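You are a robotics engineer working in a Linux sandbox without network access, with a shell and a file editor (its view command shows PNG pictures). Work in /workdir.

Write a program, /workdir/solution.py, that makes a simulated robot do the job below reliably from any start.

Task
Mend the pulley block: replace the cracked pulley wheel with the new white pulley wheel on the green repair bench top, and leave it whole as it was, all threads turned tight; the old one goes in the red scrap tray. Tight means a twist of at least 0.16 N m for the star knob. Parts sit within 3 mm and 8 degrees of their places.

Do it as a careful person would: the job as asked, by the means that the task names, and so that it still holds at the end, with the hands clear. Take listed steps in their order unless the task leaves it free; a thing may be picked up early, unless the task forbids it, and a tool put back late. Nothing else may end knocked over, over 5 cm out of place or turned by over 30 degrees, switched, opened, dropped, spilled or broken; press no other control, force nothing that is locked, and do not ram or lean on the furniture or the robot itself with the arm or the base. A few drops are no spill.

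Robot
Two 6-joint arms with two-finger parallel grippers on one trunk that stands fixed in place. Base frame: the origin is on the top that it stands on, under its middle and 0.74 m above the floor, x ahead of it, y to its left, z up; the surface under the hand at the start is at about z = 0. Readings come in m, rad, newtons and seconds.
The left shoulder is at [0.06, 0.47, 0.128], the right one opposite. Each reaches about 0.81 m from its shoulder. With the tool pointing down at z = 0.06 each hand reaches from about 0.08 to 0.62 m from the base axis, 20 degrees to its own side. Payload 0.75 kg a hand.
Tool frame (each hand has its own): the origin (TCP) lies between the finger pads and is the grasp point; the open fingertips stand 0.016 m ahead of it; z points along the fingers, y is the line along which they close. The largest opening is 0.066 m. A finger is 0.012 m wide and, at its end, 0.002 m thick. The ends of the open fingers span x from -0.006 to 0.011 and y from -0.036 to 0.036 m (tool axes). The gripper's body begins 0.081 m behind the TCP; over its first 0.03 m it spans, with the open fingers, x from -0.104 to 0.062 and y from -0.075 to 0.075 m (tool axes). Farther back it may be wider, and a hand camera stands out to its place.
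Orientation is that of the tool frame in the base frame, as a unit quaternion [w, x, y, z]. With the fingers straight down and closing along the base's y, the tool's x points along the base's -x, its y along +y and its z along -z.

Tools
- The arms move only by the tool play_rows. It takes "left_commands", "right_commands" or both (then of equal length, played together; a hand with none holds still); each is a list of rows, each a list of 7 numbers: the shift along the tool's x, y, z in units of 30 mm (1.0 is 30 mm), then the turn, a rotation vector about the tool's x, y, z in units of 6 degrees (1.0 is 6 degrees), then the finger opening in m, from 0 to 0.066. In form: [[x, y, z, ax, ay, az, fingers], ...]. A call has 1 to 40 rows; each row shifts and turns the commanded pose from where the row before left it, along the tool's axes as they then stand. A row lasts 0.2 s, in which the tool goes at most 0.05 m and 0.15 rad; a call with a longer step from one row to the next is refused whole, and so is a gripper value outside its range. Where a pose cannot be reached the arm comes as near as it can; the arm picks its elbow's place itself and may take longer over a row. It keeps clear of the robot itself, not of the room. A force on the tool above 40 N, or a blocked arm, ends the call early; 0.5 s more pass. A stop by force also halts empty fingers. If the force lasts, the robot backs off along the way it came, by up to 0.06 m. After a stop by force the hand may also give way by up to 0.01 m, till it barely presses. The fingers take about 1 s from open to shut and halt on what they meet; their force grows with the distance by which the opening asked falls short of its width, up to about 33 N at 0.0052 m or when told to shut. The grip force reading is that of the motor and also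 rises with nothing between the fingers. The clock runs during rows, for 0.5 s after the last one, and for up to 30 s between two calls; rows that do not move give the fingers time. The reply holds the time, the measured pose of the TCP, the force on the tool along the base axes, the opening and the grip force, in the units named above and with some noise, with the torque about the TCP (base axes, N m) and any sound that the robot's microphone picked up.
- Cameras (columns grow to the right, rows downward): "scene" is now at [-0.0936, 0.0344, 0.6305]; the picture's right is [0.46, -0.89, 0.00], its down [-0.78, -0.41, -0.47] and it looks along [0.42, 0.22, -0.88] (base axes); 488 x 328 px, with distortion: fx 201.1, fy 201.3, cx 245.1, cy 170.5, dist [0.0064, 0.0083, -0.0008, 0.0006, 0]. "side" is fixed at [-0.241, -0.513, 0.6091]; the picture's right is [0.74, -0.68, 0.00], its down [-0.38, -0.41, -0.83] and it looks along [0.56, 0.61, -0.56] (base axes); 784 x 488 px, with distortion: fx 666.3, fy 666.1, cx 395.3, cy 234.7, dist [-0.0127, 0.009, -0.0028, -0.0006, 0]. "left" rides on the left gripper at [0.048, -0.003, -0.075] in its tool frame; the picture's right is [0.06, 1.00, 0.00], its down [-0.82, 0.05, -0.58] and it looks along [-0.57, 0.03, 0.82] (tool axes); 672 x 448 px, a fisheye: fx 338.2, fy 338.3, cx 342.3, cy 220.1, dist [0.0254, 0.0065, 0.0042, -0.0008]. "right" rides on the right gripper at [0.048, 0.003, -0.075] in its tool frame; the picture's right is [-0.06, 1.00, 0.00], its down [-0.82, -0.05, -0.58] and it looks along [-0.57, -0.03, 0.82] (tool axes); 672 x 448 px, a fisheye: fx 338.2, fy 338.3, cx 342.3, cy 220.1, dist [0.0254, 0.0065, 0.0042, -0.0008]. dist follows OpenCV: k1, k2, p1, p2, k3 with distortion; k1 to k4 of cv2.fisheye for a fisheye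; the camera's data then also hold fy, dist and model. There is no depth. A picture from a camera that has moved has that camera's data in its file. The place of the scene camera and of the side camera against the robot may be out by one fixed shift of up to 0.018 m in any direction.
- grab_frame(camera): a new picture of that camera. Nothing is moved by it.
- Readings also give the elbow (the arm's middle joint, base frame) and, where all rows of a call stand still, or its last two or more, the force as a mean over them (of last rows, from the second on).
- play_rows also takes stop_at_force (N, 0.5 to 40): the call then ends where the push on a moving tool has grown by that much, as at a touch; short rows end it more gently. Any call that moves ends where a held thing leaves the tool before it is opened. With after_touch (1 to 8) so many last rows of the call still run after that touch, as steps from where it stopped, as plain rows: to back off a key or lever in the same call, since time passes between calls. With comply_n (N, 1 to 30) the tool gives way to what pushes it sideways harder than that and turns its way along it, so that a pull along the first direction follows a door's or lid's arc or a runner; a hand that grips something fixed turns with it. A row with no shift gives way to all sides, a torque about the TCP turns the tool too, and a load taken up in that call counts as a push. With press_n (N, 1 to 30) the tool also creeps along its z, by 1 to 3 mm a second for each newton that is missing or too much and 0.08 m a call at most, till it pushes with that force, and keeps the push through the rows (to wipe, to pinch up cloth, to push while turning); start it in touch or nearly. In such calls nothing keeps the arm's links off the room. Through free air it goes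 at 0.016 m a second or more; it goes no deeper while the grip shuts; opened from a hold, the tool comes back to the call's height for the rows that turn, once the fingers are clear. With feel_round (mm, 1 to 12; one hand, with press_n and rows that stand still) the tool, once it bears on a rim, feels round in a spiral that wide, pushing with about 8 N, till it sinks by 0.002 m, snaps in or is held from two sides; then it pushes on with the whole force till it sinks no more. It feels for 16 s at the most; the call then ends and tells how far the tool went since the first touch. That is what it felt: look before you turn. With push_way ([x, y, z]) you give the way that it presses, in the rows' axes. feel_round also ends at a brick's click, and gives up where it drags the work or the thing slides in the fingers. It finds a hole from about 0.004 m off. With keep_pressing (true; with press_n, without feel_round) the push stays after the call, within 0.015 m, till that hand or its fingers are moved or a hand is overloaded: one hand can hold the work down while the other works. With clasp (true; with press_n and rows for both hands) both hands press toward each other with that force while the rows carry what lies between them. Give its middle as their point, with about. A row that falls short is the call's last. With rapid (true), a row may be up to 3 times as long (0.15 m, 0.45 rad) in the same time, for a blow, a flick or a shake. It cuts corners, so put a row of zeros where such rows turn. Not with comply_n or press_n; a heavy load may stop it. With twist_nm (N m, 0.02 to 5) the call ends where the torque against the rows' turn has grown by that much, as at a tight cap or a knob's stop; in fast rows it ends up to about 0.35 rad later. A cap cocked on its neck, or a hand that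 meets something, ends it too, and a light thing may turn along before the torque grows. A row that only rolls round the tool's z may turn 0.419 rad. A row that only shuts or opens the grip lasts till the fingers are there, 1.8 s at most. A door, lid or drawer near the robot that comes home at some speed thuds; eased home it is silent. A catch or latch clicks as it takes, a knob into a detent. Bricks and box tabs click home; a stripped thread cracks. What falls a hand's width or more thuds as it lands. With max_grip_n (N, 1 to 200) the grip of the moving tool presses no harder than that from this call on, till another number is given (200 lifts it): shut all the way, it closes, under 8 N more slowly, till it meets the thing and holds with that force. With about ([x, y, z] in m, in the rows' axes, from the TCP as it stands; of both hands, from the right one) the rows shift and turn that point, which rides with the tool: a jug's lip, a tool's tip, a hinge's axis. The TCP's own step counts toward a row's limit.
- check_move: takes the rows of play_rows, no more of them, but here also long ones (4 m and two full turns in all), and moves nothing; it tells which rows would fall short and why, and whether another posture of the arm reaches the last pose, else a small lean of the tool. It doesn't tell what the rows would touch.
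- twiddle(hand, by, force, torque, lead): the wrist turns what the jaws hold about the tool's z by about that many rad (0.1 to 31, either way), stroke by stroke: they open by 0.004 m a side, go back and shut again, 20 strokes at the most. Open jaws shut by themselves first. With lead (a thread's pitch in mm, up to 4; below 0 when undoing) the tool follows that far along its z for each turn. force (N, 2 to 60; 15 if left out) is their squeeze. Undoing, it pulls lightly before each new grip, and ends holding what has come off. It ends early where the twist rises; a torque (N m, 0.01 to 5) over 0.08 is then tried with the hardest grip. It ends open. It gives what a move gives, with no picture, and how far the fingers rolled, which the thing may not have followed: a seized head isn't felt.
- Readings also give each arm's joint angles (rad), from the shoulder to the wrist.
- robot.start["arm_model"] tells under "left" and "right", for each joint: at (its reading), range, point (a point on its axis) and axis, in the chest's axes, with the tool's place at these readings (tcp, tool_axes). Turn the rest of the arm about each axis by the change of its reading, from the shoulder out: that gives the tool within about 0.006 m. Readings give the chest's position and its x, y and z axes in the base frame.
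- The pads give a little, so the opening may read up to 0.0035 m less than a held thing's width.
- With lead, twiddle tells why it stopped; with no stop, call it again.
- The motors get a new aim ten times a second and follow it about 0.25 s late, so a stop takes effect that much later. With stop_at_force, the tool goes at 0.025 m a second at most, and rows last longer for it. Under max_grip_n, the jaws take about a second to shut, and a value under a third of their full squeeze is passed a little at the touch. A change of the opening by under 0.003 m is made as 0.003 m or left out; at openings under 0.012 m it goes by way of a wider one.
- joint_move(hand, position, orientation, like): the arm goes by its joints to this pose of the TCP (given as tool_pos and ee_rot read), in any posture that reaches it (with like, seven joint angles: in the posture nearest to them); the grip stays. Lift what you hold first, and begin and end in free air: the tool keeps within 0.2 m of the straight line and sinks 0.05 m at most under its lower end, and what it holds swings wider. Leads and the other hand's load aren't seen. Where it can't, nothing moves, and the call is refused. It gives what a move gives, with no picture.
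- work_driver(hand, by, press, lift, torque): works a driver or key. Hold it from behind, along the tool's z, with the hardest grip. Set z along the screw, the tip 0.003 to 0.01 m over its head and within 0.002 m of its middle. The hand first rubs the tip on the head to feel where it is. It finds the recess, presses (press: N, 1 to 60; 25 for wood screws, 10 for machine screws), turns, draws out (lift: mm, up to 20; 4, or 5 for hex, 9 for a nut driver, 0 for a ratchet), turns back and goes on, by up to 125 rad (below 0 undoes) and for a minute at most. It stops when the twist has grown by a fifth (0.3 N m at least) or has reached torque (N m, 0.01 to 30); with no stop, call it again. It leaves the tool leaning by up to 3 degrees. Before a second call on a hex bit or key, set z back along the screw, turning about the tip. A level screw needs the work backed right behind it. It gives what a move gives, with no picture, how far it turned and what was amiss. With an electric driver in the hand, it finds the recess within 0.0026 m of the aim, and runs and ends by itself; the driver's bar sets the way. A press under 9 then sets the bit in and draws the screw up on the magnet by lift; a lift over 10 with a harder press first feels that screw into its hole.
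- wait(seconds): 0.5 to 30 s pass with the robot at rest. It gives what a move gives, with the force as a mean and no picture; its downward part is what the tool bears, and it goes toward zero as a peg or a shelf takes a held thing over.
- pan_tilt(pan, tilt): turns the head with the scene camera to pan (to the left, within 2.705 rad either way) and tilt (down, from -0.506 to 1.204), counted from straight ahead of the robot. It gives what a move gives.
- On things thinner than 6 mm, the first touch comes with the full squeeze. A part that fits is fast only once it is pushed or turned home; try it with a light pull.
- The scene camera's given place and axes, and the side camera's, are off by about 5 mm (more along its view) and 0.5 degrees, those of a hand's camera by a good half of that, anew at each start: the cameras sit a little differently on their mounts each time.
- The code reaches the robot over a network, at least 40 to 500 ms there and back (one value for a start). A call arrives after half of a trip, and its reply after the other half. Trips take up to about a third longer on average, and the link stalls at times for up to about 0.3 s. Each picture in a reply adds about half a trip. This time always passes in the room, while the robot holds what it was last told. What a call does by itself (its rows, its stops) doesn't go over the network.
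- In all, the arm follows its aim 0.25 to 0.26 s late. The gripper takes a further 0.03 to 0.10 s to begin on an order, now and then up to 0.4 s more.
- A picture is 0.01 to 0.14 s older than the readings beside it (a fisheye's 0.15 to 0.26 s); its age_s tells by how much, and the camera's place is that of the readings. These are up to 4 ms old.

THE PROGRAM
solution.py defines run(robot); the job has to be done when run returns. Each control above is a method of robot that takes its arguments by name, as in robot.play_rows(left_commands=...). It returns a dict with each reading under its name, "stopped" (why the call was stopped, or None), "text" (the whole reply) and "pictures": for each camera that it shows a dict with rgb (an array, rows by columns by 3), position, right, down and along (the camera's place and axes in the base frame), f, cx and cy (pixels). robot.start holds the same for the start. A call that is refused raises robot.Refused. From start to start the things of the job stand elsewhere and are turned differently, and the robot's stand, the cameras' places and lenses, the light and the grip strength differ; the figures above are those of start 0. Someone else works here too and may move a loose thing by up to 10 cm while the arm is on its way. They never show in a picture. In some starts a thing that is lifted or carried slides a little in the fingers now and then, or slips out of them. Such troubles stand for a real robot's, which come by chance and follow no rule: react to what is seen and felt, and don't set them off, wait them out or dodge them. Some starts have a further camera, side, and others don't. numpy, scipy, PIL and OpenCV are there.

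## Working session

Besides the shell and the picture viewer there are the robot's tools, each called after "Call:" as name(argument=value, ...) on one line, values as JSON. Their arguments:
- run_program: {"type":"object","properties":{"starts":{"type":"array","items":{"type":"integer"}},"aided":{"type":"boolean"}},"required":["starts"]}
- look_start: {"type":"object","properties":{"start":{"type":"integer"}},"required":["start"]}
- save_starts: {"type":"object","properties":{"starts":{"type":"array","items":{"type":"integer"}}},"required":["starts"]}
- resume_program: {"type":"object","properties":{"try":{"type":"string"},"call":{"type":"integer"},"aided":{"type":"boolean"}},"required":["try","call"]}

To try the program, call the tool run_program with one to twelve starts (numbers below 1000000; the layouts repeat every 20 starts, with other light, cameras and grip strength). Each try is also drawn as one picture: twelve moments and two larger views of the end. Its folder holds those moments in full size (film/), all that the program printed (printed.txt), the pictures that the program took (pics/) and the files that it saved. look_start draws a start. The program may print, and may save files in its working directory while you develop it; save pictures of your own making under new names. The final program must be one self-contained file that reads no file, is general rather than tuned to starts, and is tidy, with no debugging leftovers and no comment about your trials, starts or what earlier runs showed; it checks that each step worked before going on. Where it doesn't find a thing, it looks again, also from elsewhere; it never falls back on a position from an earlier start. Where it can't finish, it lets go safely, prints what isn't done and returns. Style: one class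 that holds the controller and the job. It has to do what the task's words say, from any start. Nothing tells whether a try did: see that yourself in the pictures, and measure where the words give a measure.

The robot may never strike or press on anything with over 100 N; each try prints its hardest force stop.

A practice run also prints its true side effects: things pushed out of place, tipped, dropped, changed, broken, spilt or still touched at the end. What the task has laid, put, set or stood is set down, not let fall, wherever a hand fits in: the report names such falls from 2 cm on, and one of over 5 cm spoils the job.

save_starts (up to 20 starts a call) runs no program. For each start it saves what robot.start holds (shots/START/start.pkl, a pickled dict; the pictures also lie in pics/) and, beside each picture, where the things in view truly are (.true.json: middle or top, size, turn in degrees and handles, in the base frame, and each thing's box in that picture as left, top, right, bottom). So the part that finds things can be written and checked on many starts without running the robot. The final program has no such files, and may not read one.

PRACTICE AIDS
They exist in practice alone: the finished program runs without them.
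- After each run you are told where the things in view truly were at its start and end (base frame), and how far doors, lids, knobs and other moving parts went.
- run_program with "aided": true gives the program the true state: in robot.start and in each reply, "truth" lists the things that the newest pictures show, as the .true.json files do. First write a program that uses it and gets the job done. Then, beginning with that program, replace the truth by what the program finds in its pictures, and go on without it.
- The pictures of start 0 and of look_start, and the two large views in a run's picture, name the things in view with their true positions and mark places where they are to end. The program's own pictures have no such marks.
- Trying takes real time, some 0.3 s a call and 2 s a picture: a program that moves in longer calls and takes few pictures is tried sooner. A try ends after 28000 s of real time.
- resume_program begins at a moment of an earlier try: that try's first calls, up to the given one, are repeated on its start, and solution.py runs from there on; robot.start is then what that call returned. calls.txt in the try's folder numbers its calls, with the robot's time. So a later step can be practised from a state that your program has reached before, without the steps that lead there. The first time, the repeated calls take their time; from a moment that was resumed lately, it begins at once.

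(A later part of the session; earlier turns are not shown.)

```bash
cd /workdir; wc -l job.py; sed -n 1,420p job.py
```

```text
1873 job.py
"""Mends the pulley block: takes it apart, swaps the cracked wheel and builds it up again.

Lengths are in metres and angles in radians. The world frame is the block's own: its origin lies on the bench
under the block's middle, y runs along the block and z points up. Poses are 4x4 matrices.
"""
from contextlib import suppress
from types import SimpleNamespace

import cv2
import numpy as np
from numpy.linalg import inv, norm, solve
from scipy.ndimage import distance_transform_edt, gaussian_filter1d, maximum_filter1d
from scipy.spatial import KDTree
from scipy.spatial.transform import Rotation

JOINTS = [0, 1, 3, 4, 5, 6]
# How far a joint's command lies from its reading while the joint falls, and while it rises.
LEADS = np.array([[-3, -26, -15, -2, -3, -4], [3, -3, -2, 2, 3, 4]]) * 1e-3
OPEN = 0.066
TIP = 0.016
PAD_X = 0.004
AXLE_Y = 0.0431
AXLE_TOP = 0.082
TRAY_FLOOR = 0.004
LOBE = np.pi / 3
STROKE = 5 * LOBE
# The knobs' thread: advance for each radian, and the turn from catching to seating.
LEAD = 0.0015 / (2 * np.pi)
THREAD = 6.05 * 2 * np.pi
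TIGHT = 0.3
# How far the hand can lean just above the bench.
LEAN = 0.61
MAP_CELL, MAP_HALF = 0.006, 0.55
NUDGES = 0.0015 * np.array([(0, 0), (0, 1), (0, -1), (1, 0), (-1, 0)])
# Each material's colour, and how far it strays in yellowness, greenness and log brightness.
COLOURS = dict(
    bench=((95, 126, 110), (0.09, 0.075, 0.35)), lime=((145, 160, 24), (0.35, 0.2, 0.3)),
    cradle=((62, 62, 70), (0.12, 0.08, 0.15)), black=((52, 52, 56), (0.12, 0.08, 0.15)),
    white=((220, 220, 218), (0.1, 0.08, 0.09)), brown=((128, 108, 66), (0.14, 0.11, 0.2)),
    brass=((135, 107, 32), (0.25, 0.15, 0.3)), steel=((170, 170, 175), (0.12, 0.07, 0.2)),
    red=((185, 50, 50), (0.25, 0.35, 0.3)))
MATERIALS = list(COLOURS)
# The colours that a material may be taken for in light and shade.
GUISES = {**{material: {material} for material in MATERIALS}, 'black': {'black', 'cradle'},
          'cradle': {'black', 'cradle'}, 'white': {'white', 'steel'}, 'steel': {'black', 'cradle', 'steel', 'white'}}
# The colours of the glints and reflections on brass.
SHEEN = {'white', 'brown', 'lime'}


def pose(shift=(0, 0, 0), turn=(0, 0, 0)):
    T = np.eye(4)
    T[:3, :3] = cv2.Rodrigues(np.array(turn, float))[0]
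    T[:3, 3] = shift
    return T


def twist(T):
    return np.r_[T[:3, 3], Rotation.from_matrix(T[:3, :3]).as_rotvec()]


def apply(T, points):
    return points @ T[:3, :3].T + T[:3, 3]


def downward(place, yaw):
    """Pose of a tool that points straight down."""
    return pose(place, (0, 0, yaw)) @ np.diag([-1.0, 1, -1, 1])


def raised(T, height):
    return pose((0, 0, height)) @ T


def heading(T):
    """Yaw of a part, or of a tool that points down."""
    return np.arctan2(-T[0, 1], T[1, 1])


def wrapped(angle):
    return (angle + np.pi) % (2 * np.pi) - np.pi


def gap(A, B):
    """Shift and turn, along the world's axes, that take pose B to pose A."""
    return np.r_[A[:3, 3] - B[:3, 3], Rotation.from_matrix(A[:3, :3] @ B[:3, :3].T).as_rotvec()]


def jacobian(f, x, step=1e-6):
    r = f(x)
    return r, np.array([(f(x + e) - r) / step for e in np.eye(len(x)) * step]).T


def camera_pose(pic):
    T = pose(pic['position'])
    T[:3, :3] = Rotation.from_matrix(np.array([pic['right'], pic['down'], pic['along']]).T).as_matrix()
    return T


def project(pic, P):
    """Pixels of points given in the camera's frame."""
    d = pic['dist']
    if pic['model'] == 'fisheye':
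        r = np.hypot(P[..., 0], P[..., 1]) + 1e-12
        t = np.arctan2(r, P[..., 2])
        t2 = t * t
        s = t * (1 + t2 * (d[0] + t2 * (d[1] + t2 * (d[2] + t2 * d[3])))) / r
        x, y = P[..., 0] * s, P[..., 1] * s
    else:
        a, b = P[..., 0] / P[..., 2], P[..., 1] / P[..., 2]
        r2 = a * a + b * b
        s = 1 + r2 * (d[0] + r2 * (d[1] + r2 * d[4]))
        x = a * s + 2 * d[2] * a * b + d[3] * (r2 + 2 * a * a)
        y = b * s + d[2] * (r2 + 2 * b * b) + 2 * d[3] * a * b
    return np.stack([pic['f'] * x + pic['cx'], pic['fy'] * y + pic['cy']], -1)


def rays(pic, pixels):
    """Unit rays, in the camera's frame, through these pixels."""
    K = np.array([[pic['f'], 0, pic['cx']], [0, pic['fy'], pic['cy']], [0, 0, 1]])
    undo = cv2.fisheye.undistortPoints if pic['model'] == 'fisheye' else cv2.undistortPoints
    xy = undo(np.asarray(pixels, float).reshape(-1, 1, 2), K, np.array(pic['dist'], float)).reshape(-1, 2)
    D = np.c_[xy, np.ones(len(xy))]
    return D / norm(D, axis=1)[:, None]


def sample(image, pixels):
    grid = pixels.reshape(len(pixels), -1, 2).astype(np.float32)
    values = cv2.remap(image, grid, None, cv2.INTER_LINEAR, borderMode=cv2.BORDER_REPLICATE)
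    return values.reshape(*pixels.shape[:-1], -1)


def tint(rgb):
    """Colour as yellowness, greenness and log brightness."""
    rgb = np.asarray(rgb, np.float32)
    level = rgb.mean(-1) + 20
    return np.stack([(rgb[..., 1] - rgb[..., 2]) / level, (rgb[..., 1] - rgb[..., 0]) / level,
                     0.35 * np.log(level)], -1)


TINTS = tint([colour for colour, _ in COLOURS.values()])


def looks_like(pic, material):
    """The pixels that have this material's colour."""
    return (((pic['tint'] - TINTS[MATERIALS.index(material)]) / COLOURS[material][1]) ** 2).sum(-1) < 4.5


def taken_for(tints, materials):
    """Which of these tints lie nearer to one of these materials' than to any other's."""
    nearest = norm((tints[..., None, :] - TINTS) / [0.2, 0.1, 0.2], axis=-1).argmin(-1)
    return np.isin(MATERIALS, list(materials))[nearest]


def opened(mask, size):
    """A mask without what is narrower than this."""
    return cv2.morphologyEx(mask.astype(np.uint8), cv2.MORPH_OPEN, np.ones((size, size))) > 0


def widened(mask, size):
    return cv2.dilate(mask.astype(np.uint8), np.ones((size, size))) > 0


def balanced(pic):
    """The picture with its colour cast and exposure evened out on the bench's green."""
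    rgb = pic['rgb'].astype(np.float32)
    green = (abs(tint(cv2.blur(rgb, (3, 3)))[..., :2] - [0.12, 0.27]) < [0.2, 0.14]).all(-1)
    if green.mean() > 0.03:
        rgb *= COLOURS['bench'][0] / np.median(rgb[green], 0)
    smooth = cv2.GaussianBlur(np.sqrt(rgb), (0, 0), 1.3)
    slopes = np.dstack([cv2.Sobel(smooth, -1, 1, 0, scale=1 / 8), cv2.Sobel(smooth, -1, 0, 1, scale=1 / 8)])
    return dict(pic, rgb=rgb, tint=tint(cv2.GaussianBlur(rgb, (0, 0), 0.7)), slopes=slopes)


def viewed(pic, camera, hidden, solids):
    """A picture with its camera's pose, the pixels that the robot hides, and the solids that stand in the way."""
    return SimpleNamespace(pic=pic, camera=camera, hidden=hidden, solids=solids)


def solid(kind, a, b, z0, z1, material, at=(0, 0, 0), edges=True, hole=0.0, bulge=0.0):
    """A box of half sides a and b, a cylinder of radius a, or a star whose six lobes stand out from radius a
    by b; from height z0 to z1. A flat one stands for an edge, which may be rounded with the radius bulge."""
    return SimpleNamespace(kind=kind, a=a, b=b, z0=z0, z1=z1, material=MATERIALS.index(material), T=pose(at),
                           edges=edges, hole=hole, bulge=bulge)


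def placed(T, solids):
    return [SimpleNamespace(**{**vars(s), 'T': T @ s.T}) for s in solids]


def rings(material, *circles, at=(0, 0, 0)):
    """Round edges, each given by its radius and height."""
    return [solid('cyl', radius, 0, z, z, material, at) for radius, z in circles]


def grown(s, margin):
    return SimpleNamespace(**{**vars(s), 'a': s.a + margin, 'b': s.b + margin * (s.kind == 'box')})


def wheel_shape(material):
    return rings(material, (0.0295, 0.0013), (0.0294, 0.0165), (0.0111, 0.0177), (0.0086, 0.0177)) + [
        solid('cyl', 0.029, 0, 0.0013, 0.0023, material, edges=False),
        solid('cyl', 0.023, 0, 0.002, 0.016, material, edges=False),
        solid('cyl', 0.0111, 0, 0.016, 0.0175, 'steel', edges=False, hole=0.005),
        solid('cyl', 0.0292, 0, 0.0155, 0.0164, material, edges=False, hole=0.0125)]


def collar_shape(material, radius):
    return rings(material, (radius, 0.0003), (radius - 0.0004, 0.008), (0.0061, 0.008)) + [
        solid('cyl', radius - 0.0004, 0, 0, 0.0079, material, edges=False, hole=0.0061)]


SHAPES = dict(
    knob=[*rings('black', (0.0105, 0)), solid('cyl', 0.0105, 0, 0, 0.014, 'black'),
          solid('star', 0.0195, 0.0013, 0.0202, 0.0202, 'black', bulge=0.0105),
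          solid('star', 0.0169, 0.0013, 0.0272, 0.0272, 'black'),
          solid('star', 0.0165, 0.0013, 0.014, 0.027, 'black', edges=False),
          solid('star', 0.0188, 0.0013, 0.0182, 0.0212, 'black', edges=False)],
    cover=[solid('cyl', 0.0061, 0, 0.008, 0.008, 'lime', (x, 0, 0)) for x in (-AXLE_Y, AXLE_Y)]
    + [solid('box', 0.09, 0.016, 0.0002, 0.008, 'lime')],
    washer=collar_shape('steel', 0.013), spacer=collar_shape('brass', 0.01),
    wheel=wheel_shape('white'), cracked=wheel_shape('brown'),
    tray=[solid('box', 0.0625, 0.0625, 0.032, 0.032, 'red'),
          solid('box', 0.06, 0.06, 0, TRAY_FLOOR, 'red', edges=False)]
    + [solid('box', a, b, 0, 0.0318, 'red', (x, y, 0), False) for k in (-0.061, 0.061)
       for a, b, x, y in ((0.0015, 0.0625, k, 0), (0.0625, 0.0015, 0, k))],
    plate=[solid('box', 0.0179, 0.0899, 0.018, 0.0196, 'lime')])
CRADLE = [solid('box', 0.0302, 0.1022, 0, 0.0116, 'cradle'), solid('box', 0.0265, 0.0985, 0.0116, 0.018, 'cradle')]
for _end in (-1, 1):
    CRADLE += [solid('box', 0.0112, 0.0093, 0, 0.0047, 'cradle', (0, 0.115 * _end, 0)),
               solid('cyl', 0.0045, 0, 0.0047, 0.006, 'white', (0, 0.115 * _end, 0), False)]
    SHAPES['plate'] += [solid('cyl', 0.004, 0, 0.02, 0.054, 'steel', (0, 0.081 * _end, 0), False),
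                        solid('cyl', 0.01, 0, 0.02, 0.028, 'brass', (0, AXLE_Y * _end, 0), False),
                        solid('cyl', 0.0049, 0, 0.028, 0.081, 'steel', (0, AXLE_Y * _end, 0)),
                        *rings('steel', (0.0041, AXLE_TOP), (0.005, 0.0811), at=(0, AXLE_Y * _end, 0))]
FACES = {kind: solids[-1] for kind, solids in SHAPES.items()}
FACES['knob'] = solid('star', 0.019, 0.0013, 0, 0.026, 'black')
FACES['tray'] = solid('box', 0.0625, 0.0625, 0, 0.026, 'red')
# Plain bodies for the parts' silhouettes from any side; the last solid of each is the widest.
BODIES = {kind: [SimpleNamespace(**{**vars(face), 'z0': 0, 'hole': 0})] for kind, face in FACES.items()}
BODIES['knob'] = [solid('cyl', radius, 0, z0, z1, 'black')
                  for radius, z0, z1 in ((0.0105, 0, 0.014), (0.0175, 0.014, 0.027), (0.0197, 0.0165, 0.024))]
# The tilts, in degrees, at which a part comes to rest on a level face.
RESTS = {**dict.fromkeys(FACES, (0, 90)), 'knob': (0, 61, 90, 180), 'tray': (0,)}
FINGERTIPS = [solid('box', 0.0052, OPEN / 2, TIP, TIP, 'black', (PAD_X, 0, 0))]
YAW_SEARCH = dict(knob=(LOBE / 2, 0.075), cover=(0.06, 0.012), tray=(0.06, 0.02))


def grip_on(opening, width, height=0.018, offset=PAD_X, symmetry=np.pi / 12):
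    """How a part is taken: across its own y, the TCP this high over its foot and this far off its axis."""
    return SimpleNamespace(opening=opening, width=width, symmetry=symmetry,
                           tool=downward((0, 0, height), 0) @ pose((-offset, 0, 0)))


GRIPS = dict(knob=grip_on(0.05, 0.0347, 0.024, 0, np.pi / 3), washer=grip_on(0.042, 0.0252, 0.0185),
             cover=grip_on(0.048, 0.0312, symmetry=np.pi), spacer=grip_on(0.036, 0.0192),
             wheel=grip_on(OPEN, 0.0562), cracked=grip_on(OPEN, 0.0562))


def cast(solids, origin, D):
    """Distance to, and index of, the first solid on each ray; index -1 is the bench."""
    with np.errstate(all='ignore'):
        best = np.where(D[:, 2] < 0, -origin[2] / D[:, 2], 9.0)
        who = np.full(len(D), -1)
        for i, s in enumerate(solids):
            o, d = (origin - s.T[:3, 3]) @ s.T[:3, :3], D @ s.T[:3, :3]
            slabs = [(2, s.z0, s.z1)] + ([(0, -s.a, s.a), (1, -s.b, s.b)] if s.kind == 'box' else [])
            near, far = -np.inf, np.inf
            for k, low, high in slabs:
                t0, t1 = (low - o[k]) / d[:, k], (high - o[k]) / d[:, k]
                near, far = np.maximum(near, np.minimum(t0, t1)), np.minimum(far, np.maximum(t0, t1))
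            if s.kind == 'star':
                levels = (np.linspace(s.z0, s.z1, 4)[:, None] - o[2]) / d[:, 2]
                near = np.where(covers(s, o + levels[..., None] * d), levels, np.inf).min(0)
                far = near + 1e-4
            elif s.kind == 'cyl':
                A, B = d[:, 0] ** 2 + d[:, 1] ** 2, d[:, :2] @ o[:2]
                root = np.sqrt(B * B - A * (o[:2] @ o[:2] - s.a ** 2))
                near, far = np.maximum(near, (-B - root) / A), np.minimum(far, (-B + root) / A)
            hit = (near < far) & (near > 0) & (near < best)
            best = np.where(hit, near, best)
            who[hit] = i
    return best, who


def shadow(pic, camera, solids):
    """The pixels that these solids cover."""
    rows, columns = pic['rgb'].shape[:2]
    grid = np.mgrid[1.5:rows:4, 1.5:columns:4][::-1]
    who = cast(solids, camera[:3, 3], rays(pic, grid.reshape(2, -1).T) @ camera[:3, :3].T)[1]
    return np.kron(who.reshape(grid.shape[1:]) >= 0, np.ones((4, 4), bool))[:rows, :columns]


def outline(s, eye, step=0.0015):
    """Points on a solid's edges as seen from the eye, and the edges' directions there: a box's twelve edges
    but the short ones, the rim of a flat round solid, or the two sides of a tall one."""
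    o = (eye - s.T[:3, 3]) @ s.T[:3, :3]
    if s.kind != 'box' and s.z0 == s.z1:
        angle = np.linspace(0, 2 * np.pi, max(30, int(6.28 * s.a / step)), endpoint=False)
        slope = np.arctan((s.a - o[0] * np.cos(angle) - o[1] * np.sin(angle)) / (o[2] - s.z1)).clip(-0.7, 0.7)
        radius, z = s.a + s.bulge * (np.cos(slope) - 1), s.z1 + s.bulge * np.sin(slope)
        rim, ahead = (np.c_[(radius + s.b * np.cos(6 * t))[:, None] * np.c_[np.cos(t), np.sin(t)], z]
                      for t in (angle, angle + 1e-4))
        return apply(s.T, rim), (ahead - rim) / norm(ahead - rim, axis=1)[:, None] @ s.T[:3, :3].T
    if s.kind == 'box':
        corners = np.array([(-1, -1), (1, -1), (1, 1), (-1, 1)]) * [s.a, s.b]
        lines = [((*corners[k - 1], z), (*corners[k], z)) for k in range(4) for z in {s.z0, s.z1}]
    else:
        sides = np.arctan2(o[1], o[0]) + np.array([-1, 1]) * np.arccos(min(s.a / np.hypot(*o[:2]), 1))
        corners, lines = s.a * np.c_[np.cos(sides), np.sin(sides)], []
    lines += [((*c, s.z0), (*c, s.z1)) for c in corners if s.z1 - s.z0 > 0.005]
    points, tangents = [], []
    for start, end in np.array(lines):
        length = norm(end - start)
        along = np.linspace(0.002, length - 0.002, max(2, int(length / (1.3 * step))))[:, None]
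        points.append(start + along * (end - start) / length)
        tangents.append(np.tile((end - start) / length, (len(along), 1)))
    return apply(s.T, np.vstack(points)), np.vstack(tangents) @ s.T[:3, :3].T


def normals(pic, camera, points, tangents):
    """Pixels of edge points, and the edges' normals in the picture."""
    into = inv(camera)
    pixels = project(pic, apply(into, points))
    along = project(pic, apply(into, points + 1e-4 * tangents)) - pixels
    return pixels, along[:, ::-1] * [1, -1] / (norm(along, axis=1)[:, None] + 1e-12)


def profiles(pic, pixels, normal, offsets):
    """The picture's colours across edge points."""
    across = pixels[:, None, None] + offsets[None, :, None, None] * normal[:, None, None]
    along = np.array([-1.5, 0, 1.5])[None, None, :, None] * (normal[:, ::-1] * [1, -1])[:, None, None]
    return sample(pic['rgb'].astype(np.float32), across + along).mean(2)


def refine_edge(colours, offsets, index):
    """Offset of the steepest colour step near each index, and whether there is one."""
    row = np.arange(len(index))
    step = colours[row, index + 5] - colours[row, index - 5]
    slope = gaussian_filter1d(np.einsum('nsk,nk->ns', colours, step), 1.5, axis=1, order=1)
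    peak = np.where(abs(np.arange(len(offsets)) - index[:, None]) <= 4, slope, -1e9).argmax(1)
    a, b, c = slope[row, peak - 1], slope[row, peak], slope[row, peak + 1]
    return offsets[peak] + 0.25 * (a - c) / np.minimum(a - 2 * b + c, -1e-6), (b >= a) & (b >= c)


def match_edges(pic, camera, solids, wanted, reach, hidden):
    """Finds in the picture the visible edges of the solids with the wanted indices."""
    eye = camera[:3, 3]
    found = [(*outline(solids[i], eye), i) for i in wanted if solids[i].edges]
    points, tangents = np.vstack([f[0] for f in found]), np.vstack([f[1] for f in found])
    owner = np.concatenate([np.full(len(f[0]), f[2]) for f in found])
    pixels, normal = normals(pic, camera, points, tangents)
    keep = inside(pixels, hidden)
    if keep.sum() < 8:
        return None
    points, owner, pixels, normal = points[keep], owner[keep], pixels[keep], normal[keep]
    beside = pixels + np.array([-2.5, -0.3, 0.3, 2.5])[:, None, None] * normal
    depth, who = (v.reshape(4, -1) for v in cast(solids, eye, rays(pic, beside) @ camera[:3, :3].T))
    material = np.array([s.material for s in solids] + [0])[who]
    distance = norm(points - eye, axis=1)
    keep = ((who[1:3] == owner) & (abs(depth[1:3] - distance) < 0.003)).any(0) & (depth[1:3].min(0) > distance - 0.003)
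    keep &= (material[0] == material[1]) & (material[1] != material[2]) & (material[2] == material[3])
    if keep.sum() < 8:
        return None
    points, pixels, normal = points[keep], pixels[keep], normal[keep]
    before, after = TINTS[material[1, keep]][:, None], TINTS[material[2, keep]][:, None]
    offsets = np.arange(-reach - 4, reach + 4.01, 0.5)
    colours = profiles(pic, pixels, normal, offsets)
    tints, step = tint(colours), after - before
    rise = 7 * gaussian_filter1d((tints * step).sum(2) / (step * step).sum(2), 2.0, axis=1, order=1)
    odd = sum(norm((np.roll(tints, k, 1) - t) * [1, 1, 0.5], axis=2) for k, t in ((6, before), (-6, after)))
    score = np.minimum(rise, 0.8) * np.exp(-0.5 * (offsets / (reach + 1)) ** 2 - (odd / 0.9) ** 2) + 1e-3 * rise
    score[:, :8] = score[:, -8:] = -1
    offset, good = refine_edge(colours, offsets, score.argmax(1))
    good &= score.max(1) > 0.12
    return SimpleNamespace(points=points[good], normal=normal[good], tried=len(points),
                           pixels=(pixels + offset[:, None] * normal)[good])


def misfit(pic, camera, points, edges):
    return ((project(pic, apply(inv(camera), points)) - edges.pixels) * edges.normal).sum(1)


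def robust_step(residuals, x, prior, scale):
    """Gauss-Newton steps on edge residuals; gives the parameters, their information and the residuals."""
    for _ in range(4):
        r, J = jacobian(residuals, x)
        weight = 1.3 / (1 + (r / scale) ** 2)
        information = J.T @ (J * weight[:, None])
        x = x - solve(information + prior, J.T @ (weight * r) + prior @ x)
    return x, information, residuals(x)


def inside(pixels, hidden):
    """Which pixels lie in the picture and are not hidden."""
    size = np.array(hidden.shape[::-1])
    column, row = np.moveaxis(pixels.clip(0, size - 1).astype(int), -1, 0)
    return ((pixels > 4) & (pixels < size - 5)).all(-1) & ~hidden[row, column]


def rims(own, others, eye):
    """The points on the edges of these solids that the eye can see, and the edges' directions there."""
    points, tangents = map(np.vstack, zip(*(outline(s, eye) for s in own if s.edges)))
    distance = norm(points - eye, axis=1)
    seen = cast(own + others, eye, (points - eye) / distance[:, None])[0] > distance - 0.0008
    return points[seen], tangents[seen]


def edge_scores(view, solids, T, poses):
    """How much of their outline the solids show in the picture at each of these poses near T."""
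    points, tangents = rims(solids, placed(inv(T), view.solids), apply(inv(T), view.camera[:3, 3]))
    if len(points) < 10:
        return np.zeros(len(poses))
    step = 1 + len(points) // 120
    into = inv(view.camera) @ poses
    pixels, ahead = (project(view.pic, np.einsum('gjk,nk->gnj', into[:, :3, :3], p[::step]) + into[:, None, :3, 3])
                     for p in (points, points + 1e-4 * tangents))
    along = (ahead - pixels) / (norm(ahead - pixels, axis=-1, keepdims=True) + 1e-12)
    slopes = np.stack([sample(view.pic['slopes'][..., k:k + 3], pixels) for k in (0, 3)], -1)
    across, lengthwise = (norm(np.einsum('gnck,gnk->gnc', slopes, way), axis=-1)
                          for way in (along[..., ::-1] * [1, -1], along))
```

```bash
cd /workdir; sed -n 420,800p job.py
```

```text
                          for way in (along[..., ::-1] * [1, -1], along))
    strength = np.tanh(((across - 1.5 * lengthwise) / 0.6).clip(0))
    return np.where(inside(pixels, view.hidden), strength, 0.2).mean(1)


def match_rims(view, own, reach):
    """Finds, for each visible edge point of these solids, the strongest colour step near it."""
    points, tangents = rims(own, view.solids, view.camera[:3, 3])
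    pixels, normal = normals(view.pic, view.camera, points, tangents)
    keep = inside(pixels, view.hidden)
    if keep.sum() < 10:
        return None
    points, pixels, normal = points[keep], pixels[keep], normal[keep]
    offsets = np.arange(-reach - 4, reach + 4.01, 0.5)
    colours = profiles(view.pic, pixels, normal, offsets)
    slope = 2 * norm(gaussian_filter1d(np.sqrt(colours), 1.5, axis=1, order=1), axis=2)
    score = (slope * np.exp(-0.5 * (offsets / reach) ** 2))[:, 8:-8]
    offset, good = refine_edge(colours, offsets, score.argmax(1) + 8)
    good &= score.max(1) > 0.3
    return SimpleNamespace(points=points[good], normal=normal[good], tried=len(points),
                           pixels=(pixels + offset[:, None] * normal)[good])


def coloured(view, material, radius, centre):
    """Which of the visible points on a level circle have this material's colour."""
    points = rims(rings(material, (radius, 0), at=centre), view.solids, view.camera[:3, 3])[0]
    pixels = project(view.pic, apply(inv(view.camera), points))
    column, row = pixels[inside(pixels, view.hidden)].astype(int).T
    return taken_for(view.pic['tint'][row, column], [material])


def poses_about(T, spans, steps):
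    """T, and a lattice of poses shifted and turned along its own axes."""
    lattice = np.stack(np.meshgrid(*(np.arange(-round(span / step), round(span / step) + 1) * step
                                     for span, step in zip(spans, steps))), -1).reshape(-1, 6)
    moves = np.tile(np.eye(4), (len(lattice) + 1, 1, 1))
    moves[1:, :3, 3], moves[1:, :3, :3] = lattice[:, :3], Rotation.from_rotvec(lattice[:, 3:]).as_matrix()
    return T @ moves


def fit_rims(view, solids, T, spread):
    """The pose near T at which the solids' edges lie on the picture's, and the share of them that do."""
    x, prior = np.zeros(6), np.diag(np.maximum(spread, 1e-6) ** -2.0)
    for reach in (2.5, 2, 1.5):
        now = T @ pose(x[:3], x[3:])
        edges = match_rims(view, placed(now, solids), reach)
        if edges is None or len(edges.points) < 12:
            return T, 0.0
        points = apply(inv(now), edges.points)
        x, _, r = robust_step(lambda v: misfit(view.pic, view.camera, apply(T @ pose(v[:3], v[3:]), points), edges),
                              x, prior, 0.3 * reach)
    return T @ pose(x[:3], x[3:]), (abs(r) < 0.9).sum() / max(30, edges.tried)


def best_pose(view, solids, T, spans, steps, spread):
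    """Tries a lattice of poses about T, and fits the best of them to the picture."""
    poses = poses_about(T, spans, steps)
    chunks = np.array_split(poses, 1 + len(poses) // 2000)
    scores = np.concatenate([edge_scores(view, solids, T, chunk) for chunk in chunks])
    return fit_rims(view, solids, poses[scores.argmax()], np.array(spread))


def from_above(pic, camera, image, points):
    """The image's values at these points of the world; 0 outside the picture."""
    seen = apply(inv(camera), points)
    pixels = np.where(seen[..., 2:] > 0.3 * norm(seen, axis=-1, keepdims=True), project(pic, seen), -9)
    return cv2.remap(image.astype(np.float32), pixels.astype(np.float32), None, cv2.INTER_LINEAR)


def square_grid(centre, half, cell):
    n = int(half / cell)
    x, y = np.mgrid[-n:n + 1, -n:n + 1] * cell
    return np.stack([x, y, 0 * x], -1) + centre


def covers(s, points, margin=0.0):
    """Which of these points, in its part's frame, lie over the solid."""
    x, y = points[..., 0], points[..., 1]
    if s.kind == 'box':
        return (abs(x) < s.a + margin) & (abs(y) < s.b + margin)
    lobes = s.b * np.cos(6 * np.arctan2(y, x)) if s.kind == 'star' else 0
    return (np.hypot(x, y) < s.a + lobes + margin) & (np.hypot(x, y) >= s.hole - margin)


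def sightings(pic, camera, hidden, face, centre, half, floor=0.0, count=3):
    """Scores (2 at best) and poses of the likeliest places for a level face of this shape and colour."""
    cell = 0.0025 if face.a > 0.05 else 0.0012
    own, bench = looks_like(pic, MATERIALS[face.material]), looks_like(pic, 'bench')
    grid = square_grid((*centre[:2], floor + face.z1), half + face.a + 0.02, cell)
    within = from_above(pic, camera, (2.0 * own - 1) * ~hidden, grid)
    around = from_above(pic, camera, (0.3 + 0.7 * bench - 1.3 * own) * ~hidden, grid)
    band = 0.004 + 0.25 * face.a
    patch = square_grid((0, 0, 0), np.hypot(face.a, face.b) + band, cell)
    yaws = np.radians(np.arange(0, 180 if face.a > face.b else 90, 5)) if face.kind == 'box' else [0.0]
    scores = []
    for yaw in yaws:
        turned = patch @ pose(turn=(0, 0, yaw))[:3, :3]
        body, rim = covers(face, turned), covers(face, turned, band) & ~covers(face, turned, 0.001)
        scores.append(sum(cv2.filter2D(image, -1, (kernel / kernel.sum()).astype(np.float32), borderType=0)
                          for image, kernel in ((within, body), (around, rim))))
    best, turn, found = np.max(scores, 0), np.argmax(scores, 0), []
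    for _ in range(count):
        peak = np.unravel_index(best.argmax(), best.shape)
        found.append((float(best[peak]), pose((*grid[peak][:2], floor), (0, 0, yaws[turn[peak]]))))
        best[norm(grid - grid[peak], axis=-1) < face.a] = -2
    return found


def middle(kind):
    """A part's middle in its own frame."""
    return np.array([0, 0, (BODIES[kind][-1].z0 + BODIES[kind][-1].z1) / 2])


def lowest(solids):
    return min(s.T[2, 3] + min(s.z0 * s.T[2, 2], s.z1 * s.T[2, 2])
               - (abs(s.T[2, :2]) @ (s.a, s.b) if s.kind == 'box' else s.a * norm(s.T[2, :2])) for s in solids)


def stood_up(T, kind):
    """The upright pose that has the same middle from above, and the same lowest point, as this one."""
    return pose((*apply(T, middle(kind))[:2], lowest(placed(T, BODIES[kind]))), (0, 0, np.arctan2(T[1, 0], T[0, 0])))


def on_map(chart, points):
    """What a map of the bench says under these points."""
    cell = (np.rint(points[..., :2] / MAP_CELL).astype(int) + len(chart) // 2).clip(0, len(chart) - 1)
    return chart[cell[..., 0], cell[..., 1]]


def support(solids, place):
    """The height of the uppermost face at a place."""
    return 0.2 - cast(solids, np.array([*place[:2], 0.2]), np.array([[0, 0, -1.0]]))[0][0]


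def likely_places(views, kind, centre, half, bare):
    """The places near the centre where all views leave room for a blob of a part's colour and size, best first."""
    size, layers = FACES[kind].a, []
    cell, heights = 0.001 + size / 15, np.arange(0.004, 0.1, 0.006)
    grid = square_grid((*centre[:2], 0), half + size, cell)
    ceiling = np.where(covers(CRADLE[0], grid, size), 0.1, 0.035) * on_map(bare, grid)
    for z in heights:
        clues = np.array([from_above(view.pic, view.camera, view.clues, grid + (0, 0, z)) for view in views])
        hull = clues.clip(0).mean(0) * (clues.min(0) > -0.5)
        near, wide = (cv2.GaussianBlur(hull, (0, 0), k * size / cell, borderType=0) for k in (0.7, 1.5))
        layers.append((near - wide) * (1 - z) * (z < ceiling))
    best, height, places = np.max(layers, 0), heights[np.argmax(layers, 0)], []
    while len(places) < 3 and best.max() > 0.04:
        peak = np.unravel_index(best.argmax(), best.shape)
        places.append(grid[peak] + (0, 0, height[peak]))
        best[norm(grid - grid[peak], axis=-1) < size + 0.02] = 0
    return places


def climb(score, x, steps, levels=3):
    """The best parameters that ever smaller steps along their axes lead to."""
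    best = score(x)
    for scale in 0.5 ** np.arange(levels):
        for _ in range(10):
            start = best
            for move in np.vstack([np.diag(steps)[steps > 0], -np.diag(steps)[steps > 0]]) * scale:
                tried = score(x + move)
                if tried > best:
                    x, best = x + move, tried
            if best == start:
                break
    return x


def lying_pose(views, kind, place):
    """The pose, upright or not, in which a part's silhouettes fit the views best there, and how well they do."""
    windows = []
    for view in views:
        eye, clues = view.camera[:3, 3], view.clues[1::3, 1::3].ravel()
        near = (norm(np.cross(view.rays, place - eye), axis=1) < 0.012 + 1.5 * FACES[kind].a) & (clues != 0)
        windows.append((eye, view.rays[near], view.depth[near], clues[near] > 0))

    def posed(x):
        turned = pose(place + x[:3], (0, 0, x[3])) @ pose(turn=(0, x[4], 0)) @ pose(turn=(x[5], 0, 0))
        return turned @ pose(-middle(kind))

    def overlap(x):
        body, both, either = placed(posed(x), BODIES[kind]), 0, min(60, 1.6e5 * FACES[kind].a ** 2)
        for eye, ways, depth, own in windows:
            distance, who = cast(body, eye, ways)
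            shown = (who >= 0) & (distance < depth + 0.003)
            both, either = both + (shown & own).sum(), either + (shown | own).sum()
        return both / either

    def merit(x):
        hover = lowest(placed(posed(x), BODIES[kind])) - support(views[0].solids, place + x[:3])
        return overlap(x) - 10 * np.clip(abs(hover + 0.001) - 0.003, 0, 0.01)

    steps, fits = np.array([0.003, 0.003, 0.004, *[min(0.2, 0.005 / FACES[kind].a)] * 2, 0.2]), []
    for tilt in np.radians(RESTS[kind]):
        yaws = np.arange(0, 2 * np.pi, 0.27) if FACES[kind].kind == 'box' or tilt % np.pi else [0]
        x = max((climb(overlap, np.array([0, 0, 0, yaw, 0, tilt]), steps * [1, 1, 0, 0, 0, 0], 1) for yaw in yaws),
                key=overlap)
        x = climb(overlap, x, steps * [1, 1, 1, 1, 0, 0])
        propped = climb(overlap, x, steps)
        fits += [(merit(x), x), (overlap(propped) - 0.12, propped)]
    x = max(fits, key=lambda fit: fit[0])[1]
    if kind != 'knob' and posed(x)[2, 2] < 0:
        x[5] += np.pi
    return raised(posed(x), max(-lowest(placed(posed(x), BODIES[kind])), 0)), overlap(x)


def tops(solids):
    """Points on the upper faces of solids."""
    points = []
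    for s in (s for s in solids if s.z1 > s.z0):
        halves = (s.a, s.b) if s.kind == 'box' else (s.a + s.b,) * 2
        x, y = np.meshgrid(*(np.linspace(-half, half, 3 + int(half / 0.003)) for half in halves))
        top = np.stack([x, y, 0 * x + s.z1], -1).reshape(-1, 3)
        points.append(apply(s.T, top[covers(s, top, 0.001)]))
    return np.vstack(points)


def outside(along, across):
    """Distance from a rectangle, given how far a point lies beyond its sides; below zero within it."""
    return np.hypot(along.clip(0), across.clip(0)) + np.maximum(along, across).clip(None, 0)


def hand_clearance(T, opening, points):
    """Least sideways distance of the hand from those points that reach higher than its fingertips."""
    x, y, z = apply(inv(T), points).T
    up = TIP + 0.006 - z
    fingers = opening / 2 + np.interp(up, [0.005, 0.03, 0.055], [0.002, 0.015, 0.042])
    boxes = ((0, -0.001 - 0.36 * up.clip(0, 0.1), 0.01 + 0.18 * up.clip(0, 0.1), fingers),
             (0.076, 0.02, 0.075, 0.025), (0.094, -0.104, 0.062, 0.075))
    return min(outside(np.maximum(back - x, x - front), abs(y) - side)[up > foot].min(initial=1)
               for foot, back, front, side in boxes)


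def part_clearance(T, kind, points):
    """Least sideways distance of a part from those points that reach higher than its foot."""
    x, y, z = apply(inv(T), points).T
    face = FACES[kind]
    if face.kind == 'box':
        return outside(abs(x) - face.a, abs(y) - face.b)[z > -0.006].min(initial=1)
    return np.hypot(x, y)[z > -0.006].min(initial=1) - face.a - face.b


def slack(part):
    """How far a held part can slide down before it leaves the fingers."""
    return max(FACES[part.kind].z1 + TIP - part.in_hand[2, 3], 0.004)


def finger_edges(width):
    """Points on the fingers' outline near the tips, and its directions, in the tool's frame."""
    points, tangents = [], []
    for s in (-1, 1):
        near, far = np.array([0.00948, s * width / 2, TIP]), np.array([-0.00086, s * width / 2, TIP])
        for start, way, sign, steps in ((near, (0.1728, 0.5245 * s, -1), s, np.linspace(0.003, 0.025, 12)),
                                        (near, far - near, -s, np.linspace(0.2, 0.8, 8)),
                                        (far, (-0.361, 0.0998 * s, -1), -s, np.linspace(0.003, 0.03, 12))):
            points.append(start + steps[:, None] * way)
            tangents.append(np.tile(sign * np.array(way) / norm(way), (len(steps), 1)))
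    return np.vstack(points), np.vstack(tangents)


class PulleyMender:
    # Calibration of an arm: joint offsets, camera mount, and the base's shift and turn against the block.
    SPREAD = np.array([0.03] * 6 + [0.003, 0.003, 0.005] + [0.004] * 3 + [0.03, 0.03, 0.004, 0.003, 0.003, 0.08])

    def __init__(self, robot):
        self.robot = robot
        self.arms = {name: self.make_arm(name) for name in ('left', 'right')}
        self.parts = {}
        self.clutter = np.zeros((0, 3))
        self.brownness = {-1: 0.0, 1: 0.0}
        self.plate_seen_by = None
        self.note(robot.start)
        for arm in self.arms.values():
            self.guess_command(arm)

    # ---- arms ----

    def make_arm(self, name):
        start = self.robot.start
        model, chest = start['arm_model'][name], np.array(start['chest position'])
        home = pose(model['tcp'] + chest)
        home[:3, :3] = Rotation.from_matrix(np.array(model['tool_axes']).T).as_matrix()
        axes = np.array(model['axis'])[JOINTS]
        tool = self.read_pose(start, name)
        return SimpleNamespace(
            name=name, side=1 if name == 'left' else -1, roll_sign=np.sign(axes[5] @ home[:3, 2]),
            at=np.array(model['at'])[JOINTS], home=home,
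            limits=np.array(model['range'])[JOINTS], axes=axes / norm(axes, axis=1)[:, None],
            pivots=np.array(model['point'])[JOINTS] + chest, opening=OPEN, held=None, hold=0.0,
            mount=inv(tool) @ camera_pose(start['pictures'][name]), base=np.eye(4), calibration=np.zeros(18),
            views=[], finger_views=[], lags=[[] for _ in JOINTS])

    @staticmethod
    def read_pose(reply, name):
        T = pose(reply[name + '_tool_pos'])
        T[:3, :3] = Rotation.from_quat(np.roll(reply[name + '_ee_rot'], -1)).as_matrix()
        return T

    def note(self, reply):
        """Takes in a reply's readings; the finely read tool position sharpens the coarsely read joints."""
        self.reply = reply
        for arm in self.arms.values():
            q = np.array(reply[arm.name + '_joint angles'])[JOINTS]
            T, J = self.forward(arm, q)
            weighted = J.T * np.array([1e8] * 3 + [2e6] * 3)
            arm.q = q + solve(weighted @ J + 1e7 * np.eye(6), weighted @ gap(self.read_pose(reply, arm.name), T))
            arm.width = reply[arm.name + '_width']
        return reply

    @staticmethod
    def forward(arm, q):
        """Tool pose and Jacobian in the base frame, as the motors read them."""
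        T, axes, pivots = np.eye(4), [], []
        for axis, pivot, angle in zip(arm.axes, arm.pivots, q - arm.at):
            axes.append(T[:3, :3] @ axis)
            pivots.append(apply(T, pivot))
            turn = pose(turn=axis * angle)
            turn[:3, 3] = pivot - turn[:3, :3] @ pivot
            T = T @ turn
        T = T @ arm.home
        return T, np.vstack([np.cross(axes, T[:3, 3] - pivots).T, np.transpose(axes)])

    def inverse(self, arm, T, q):
        """Joint readings for a tool pose in the base frame, or None if it is out of reach."""
        for _ in range(30):
            now, J = self.forward(arm, q)
            error = gap(T, now)
            if norm(error) < 1e-6:
                return q
            step = solve(J.T @ J + 1e-7 * np.eye(6), J.T @ error)
            q = np.clip(q + step * min(1, 0.4 / abs(step).max()), *arm.limits.T)
        return None

    @staticmethod
    def base(arm, calibration=None):
        c = arm.calibration if calibration is None else calibration
        return pose(c[12:15], c[15:18]) @ arm.base

    def tool(self, arm, q=None, calibration=None):
        """True pose of the tool in the world."""
        c = arm.calibration if calibration is None else calibration
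        return self.base(arm, c) @ self.forward(arm, (arm.q if q is None else q) + c[:6])[0]

    @staticmethod
    def mount(arm, calibration=None):
        c = arm.calibration if calibration is None else calibration
        return arm.mount @ pose(c[6:9], c[9:12])

    def joints_for(self, arm, T, near):
        offsets = arm.calibration[:6]
        q = self.inverse(arm, inv(self.base(arm)) @ T, near + offsets)
        return None if q is None else q - offsets

    def play(self, arm, commands, still=2, **options):
        """Takes the commanded pose through these base-frame poses, one row each; tells whether it got there."""
        commands = [arm.command, *commands]
        commands += commands[-1:] * still
        for first in range(0, len(commands) - 1, 40):
            path = commands[first:first + 41]
            steps = [twist(inv(A) @ B) for A, B in zip(path, path[1:])]
            rows = [[*(step[:3] / 0.03), *(np.degrees(step[3:]) / 6), arm.opening] for step in steps]
            stopped = self.note(self.robot.play_rows(**{arm.name + '_commands': rows}, **options))['stopped']
            arm.command = path[-1]
            if stopped:
                self.guess_command(arm)
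            if arm.held and arm.width < arm.hold - 0.005:
                raise RuntimeError(f'the {self.lose(arm).label} slipped out of the fingers')
            if stopped and 'twist_nm' in options:
                return False
            if stopped:
                raise RuntimeError(f'the {arm.name} arm was {stopped}')
        return True

    def force(self, arm):
        """How hard the tool is pushed up."""
        return self.reply[arm.name + '_force'][2]

    @staticmethod
    def leads(arm, T):
        """How far each joint's command has to lead it, falling and rising, as earlier moves near this pose show."""
        leads = LEADS.copy()
```

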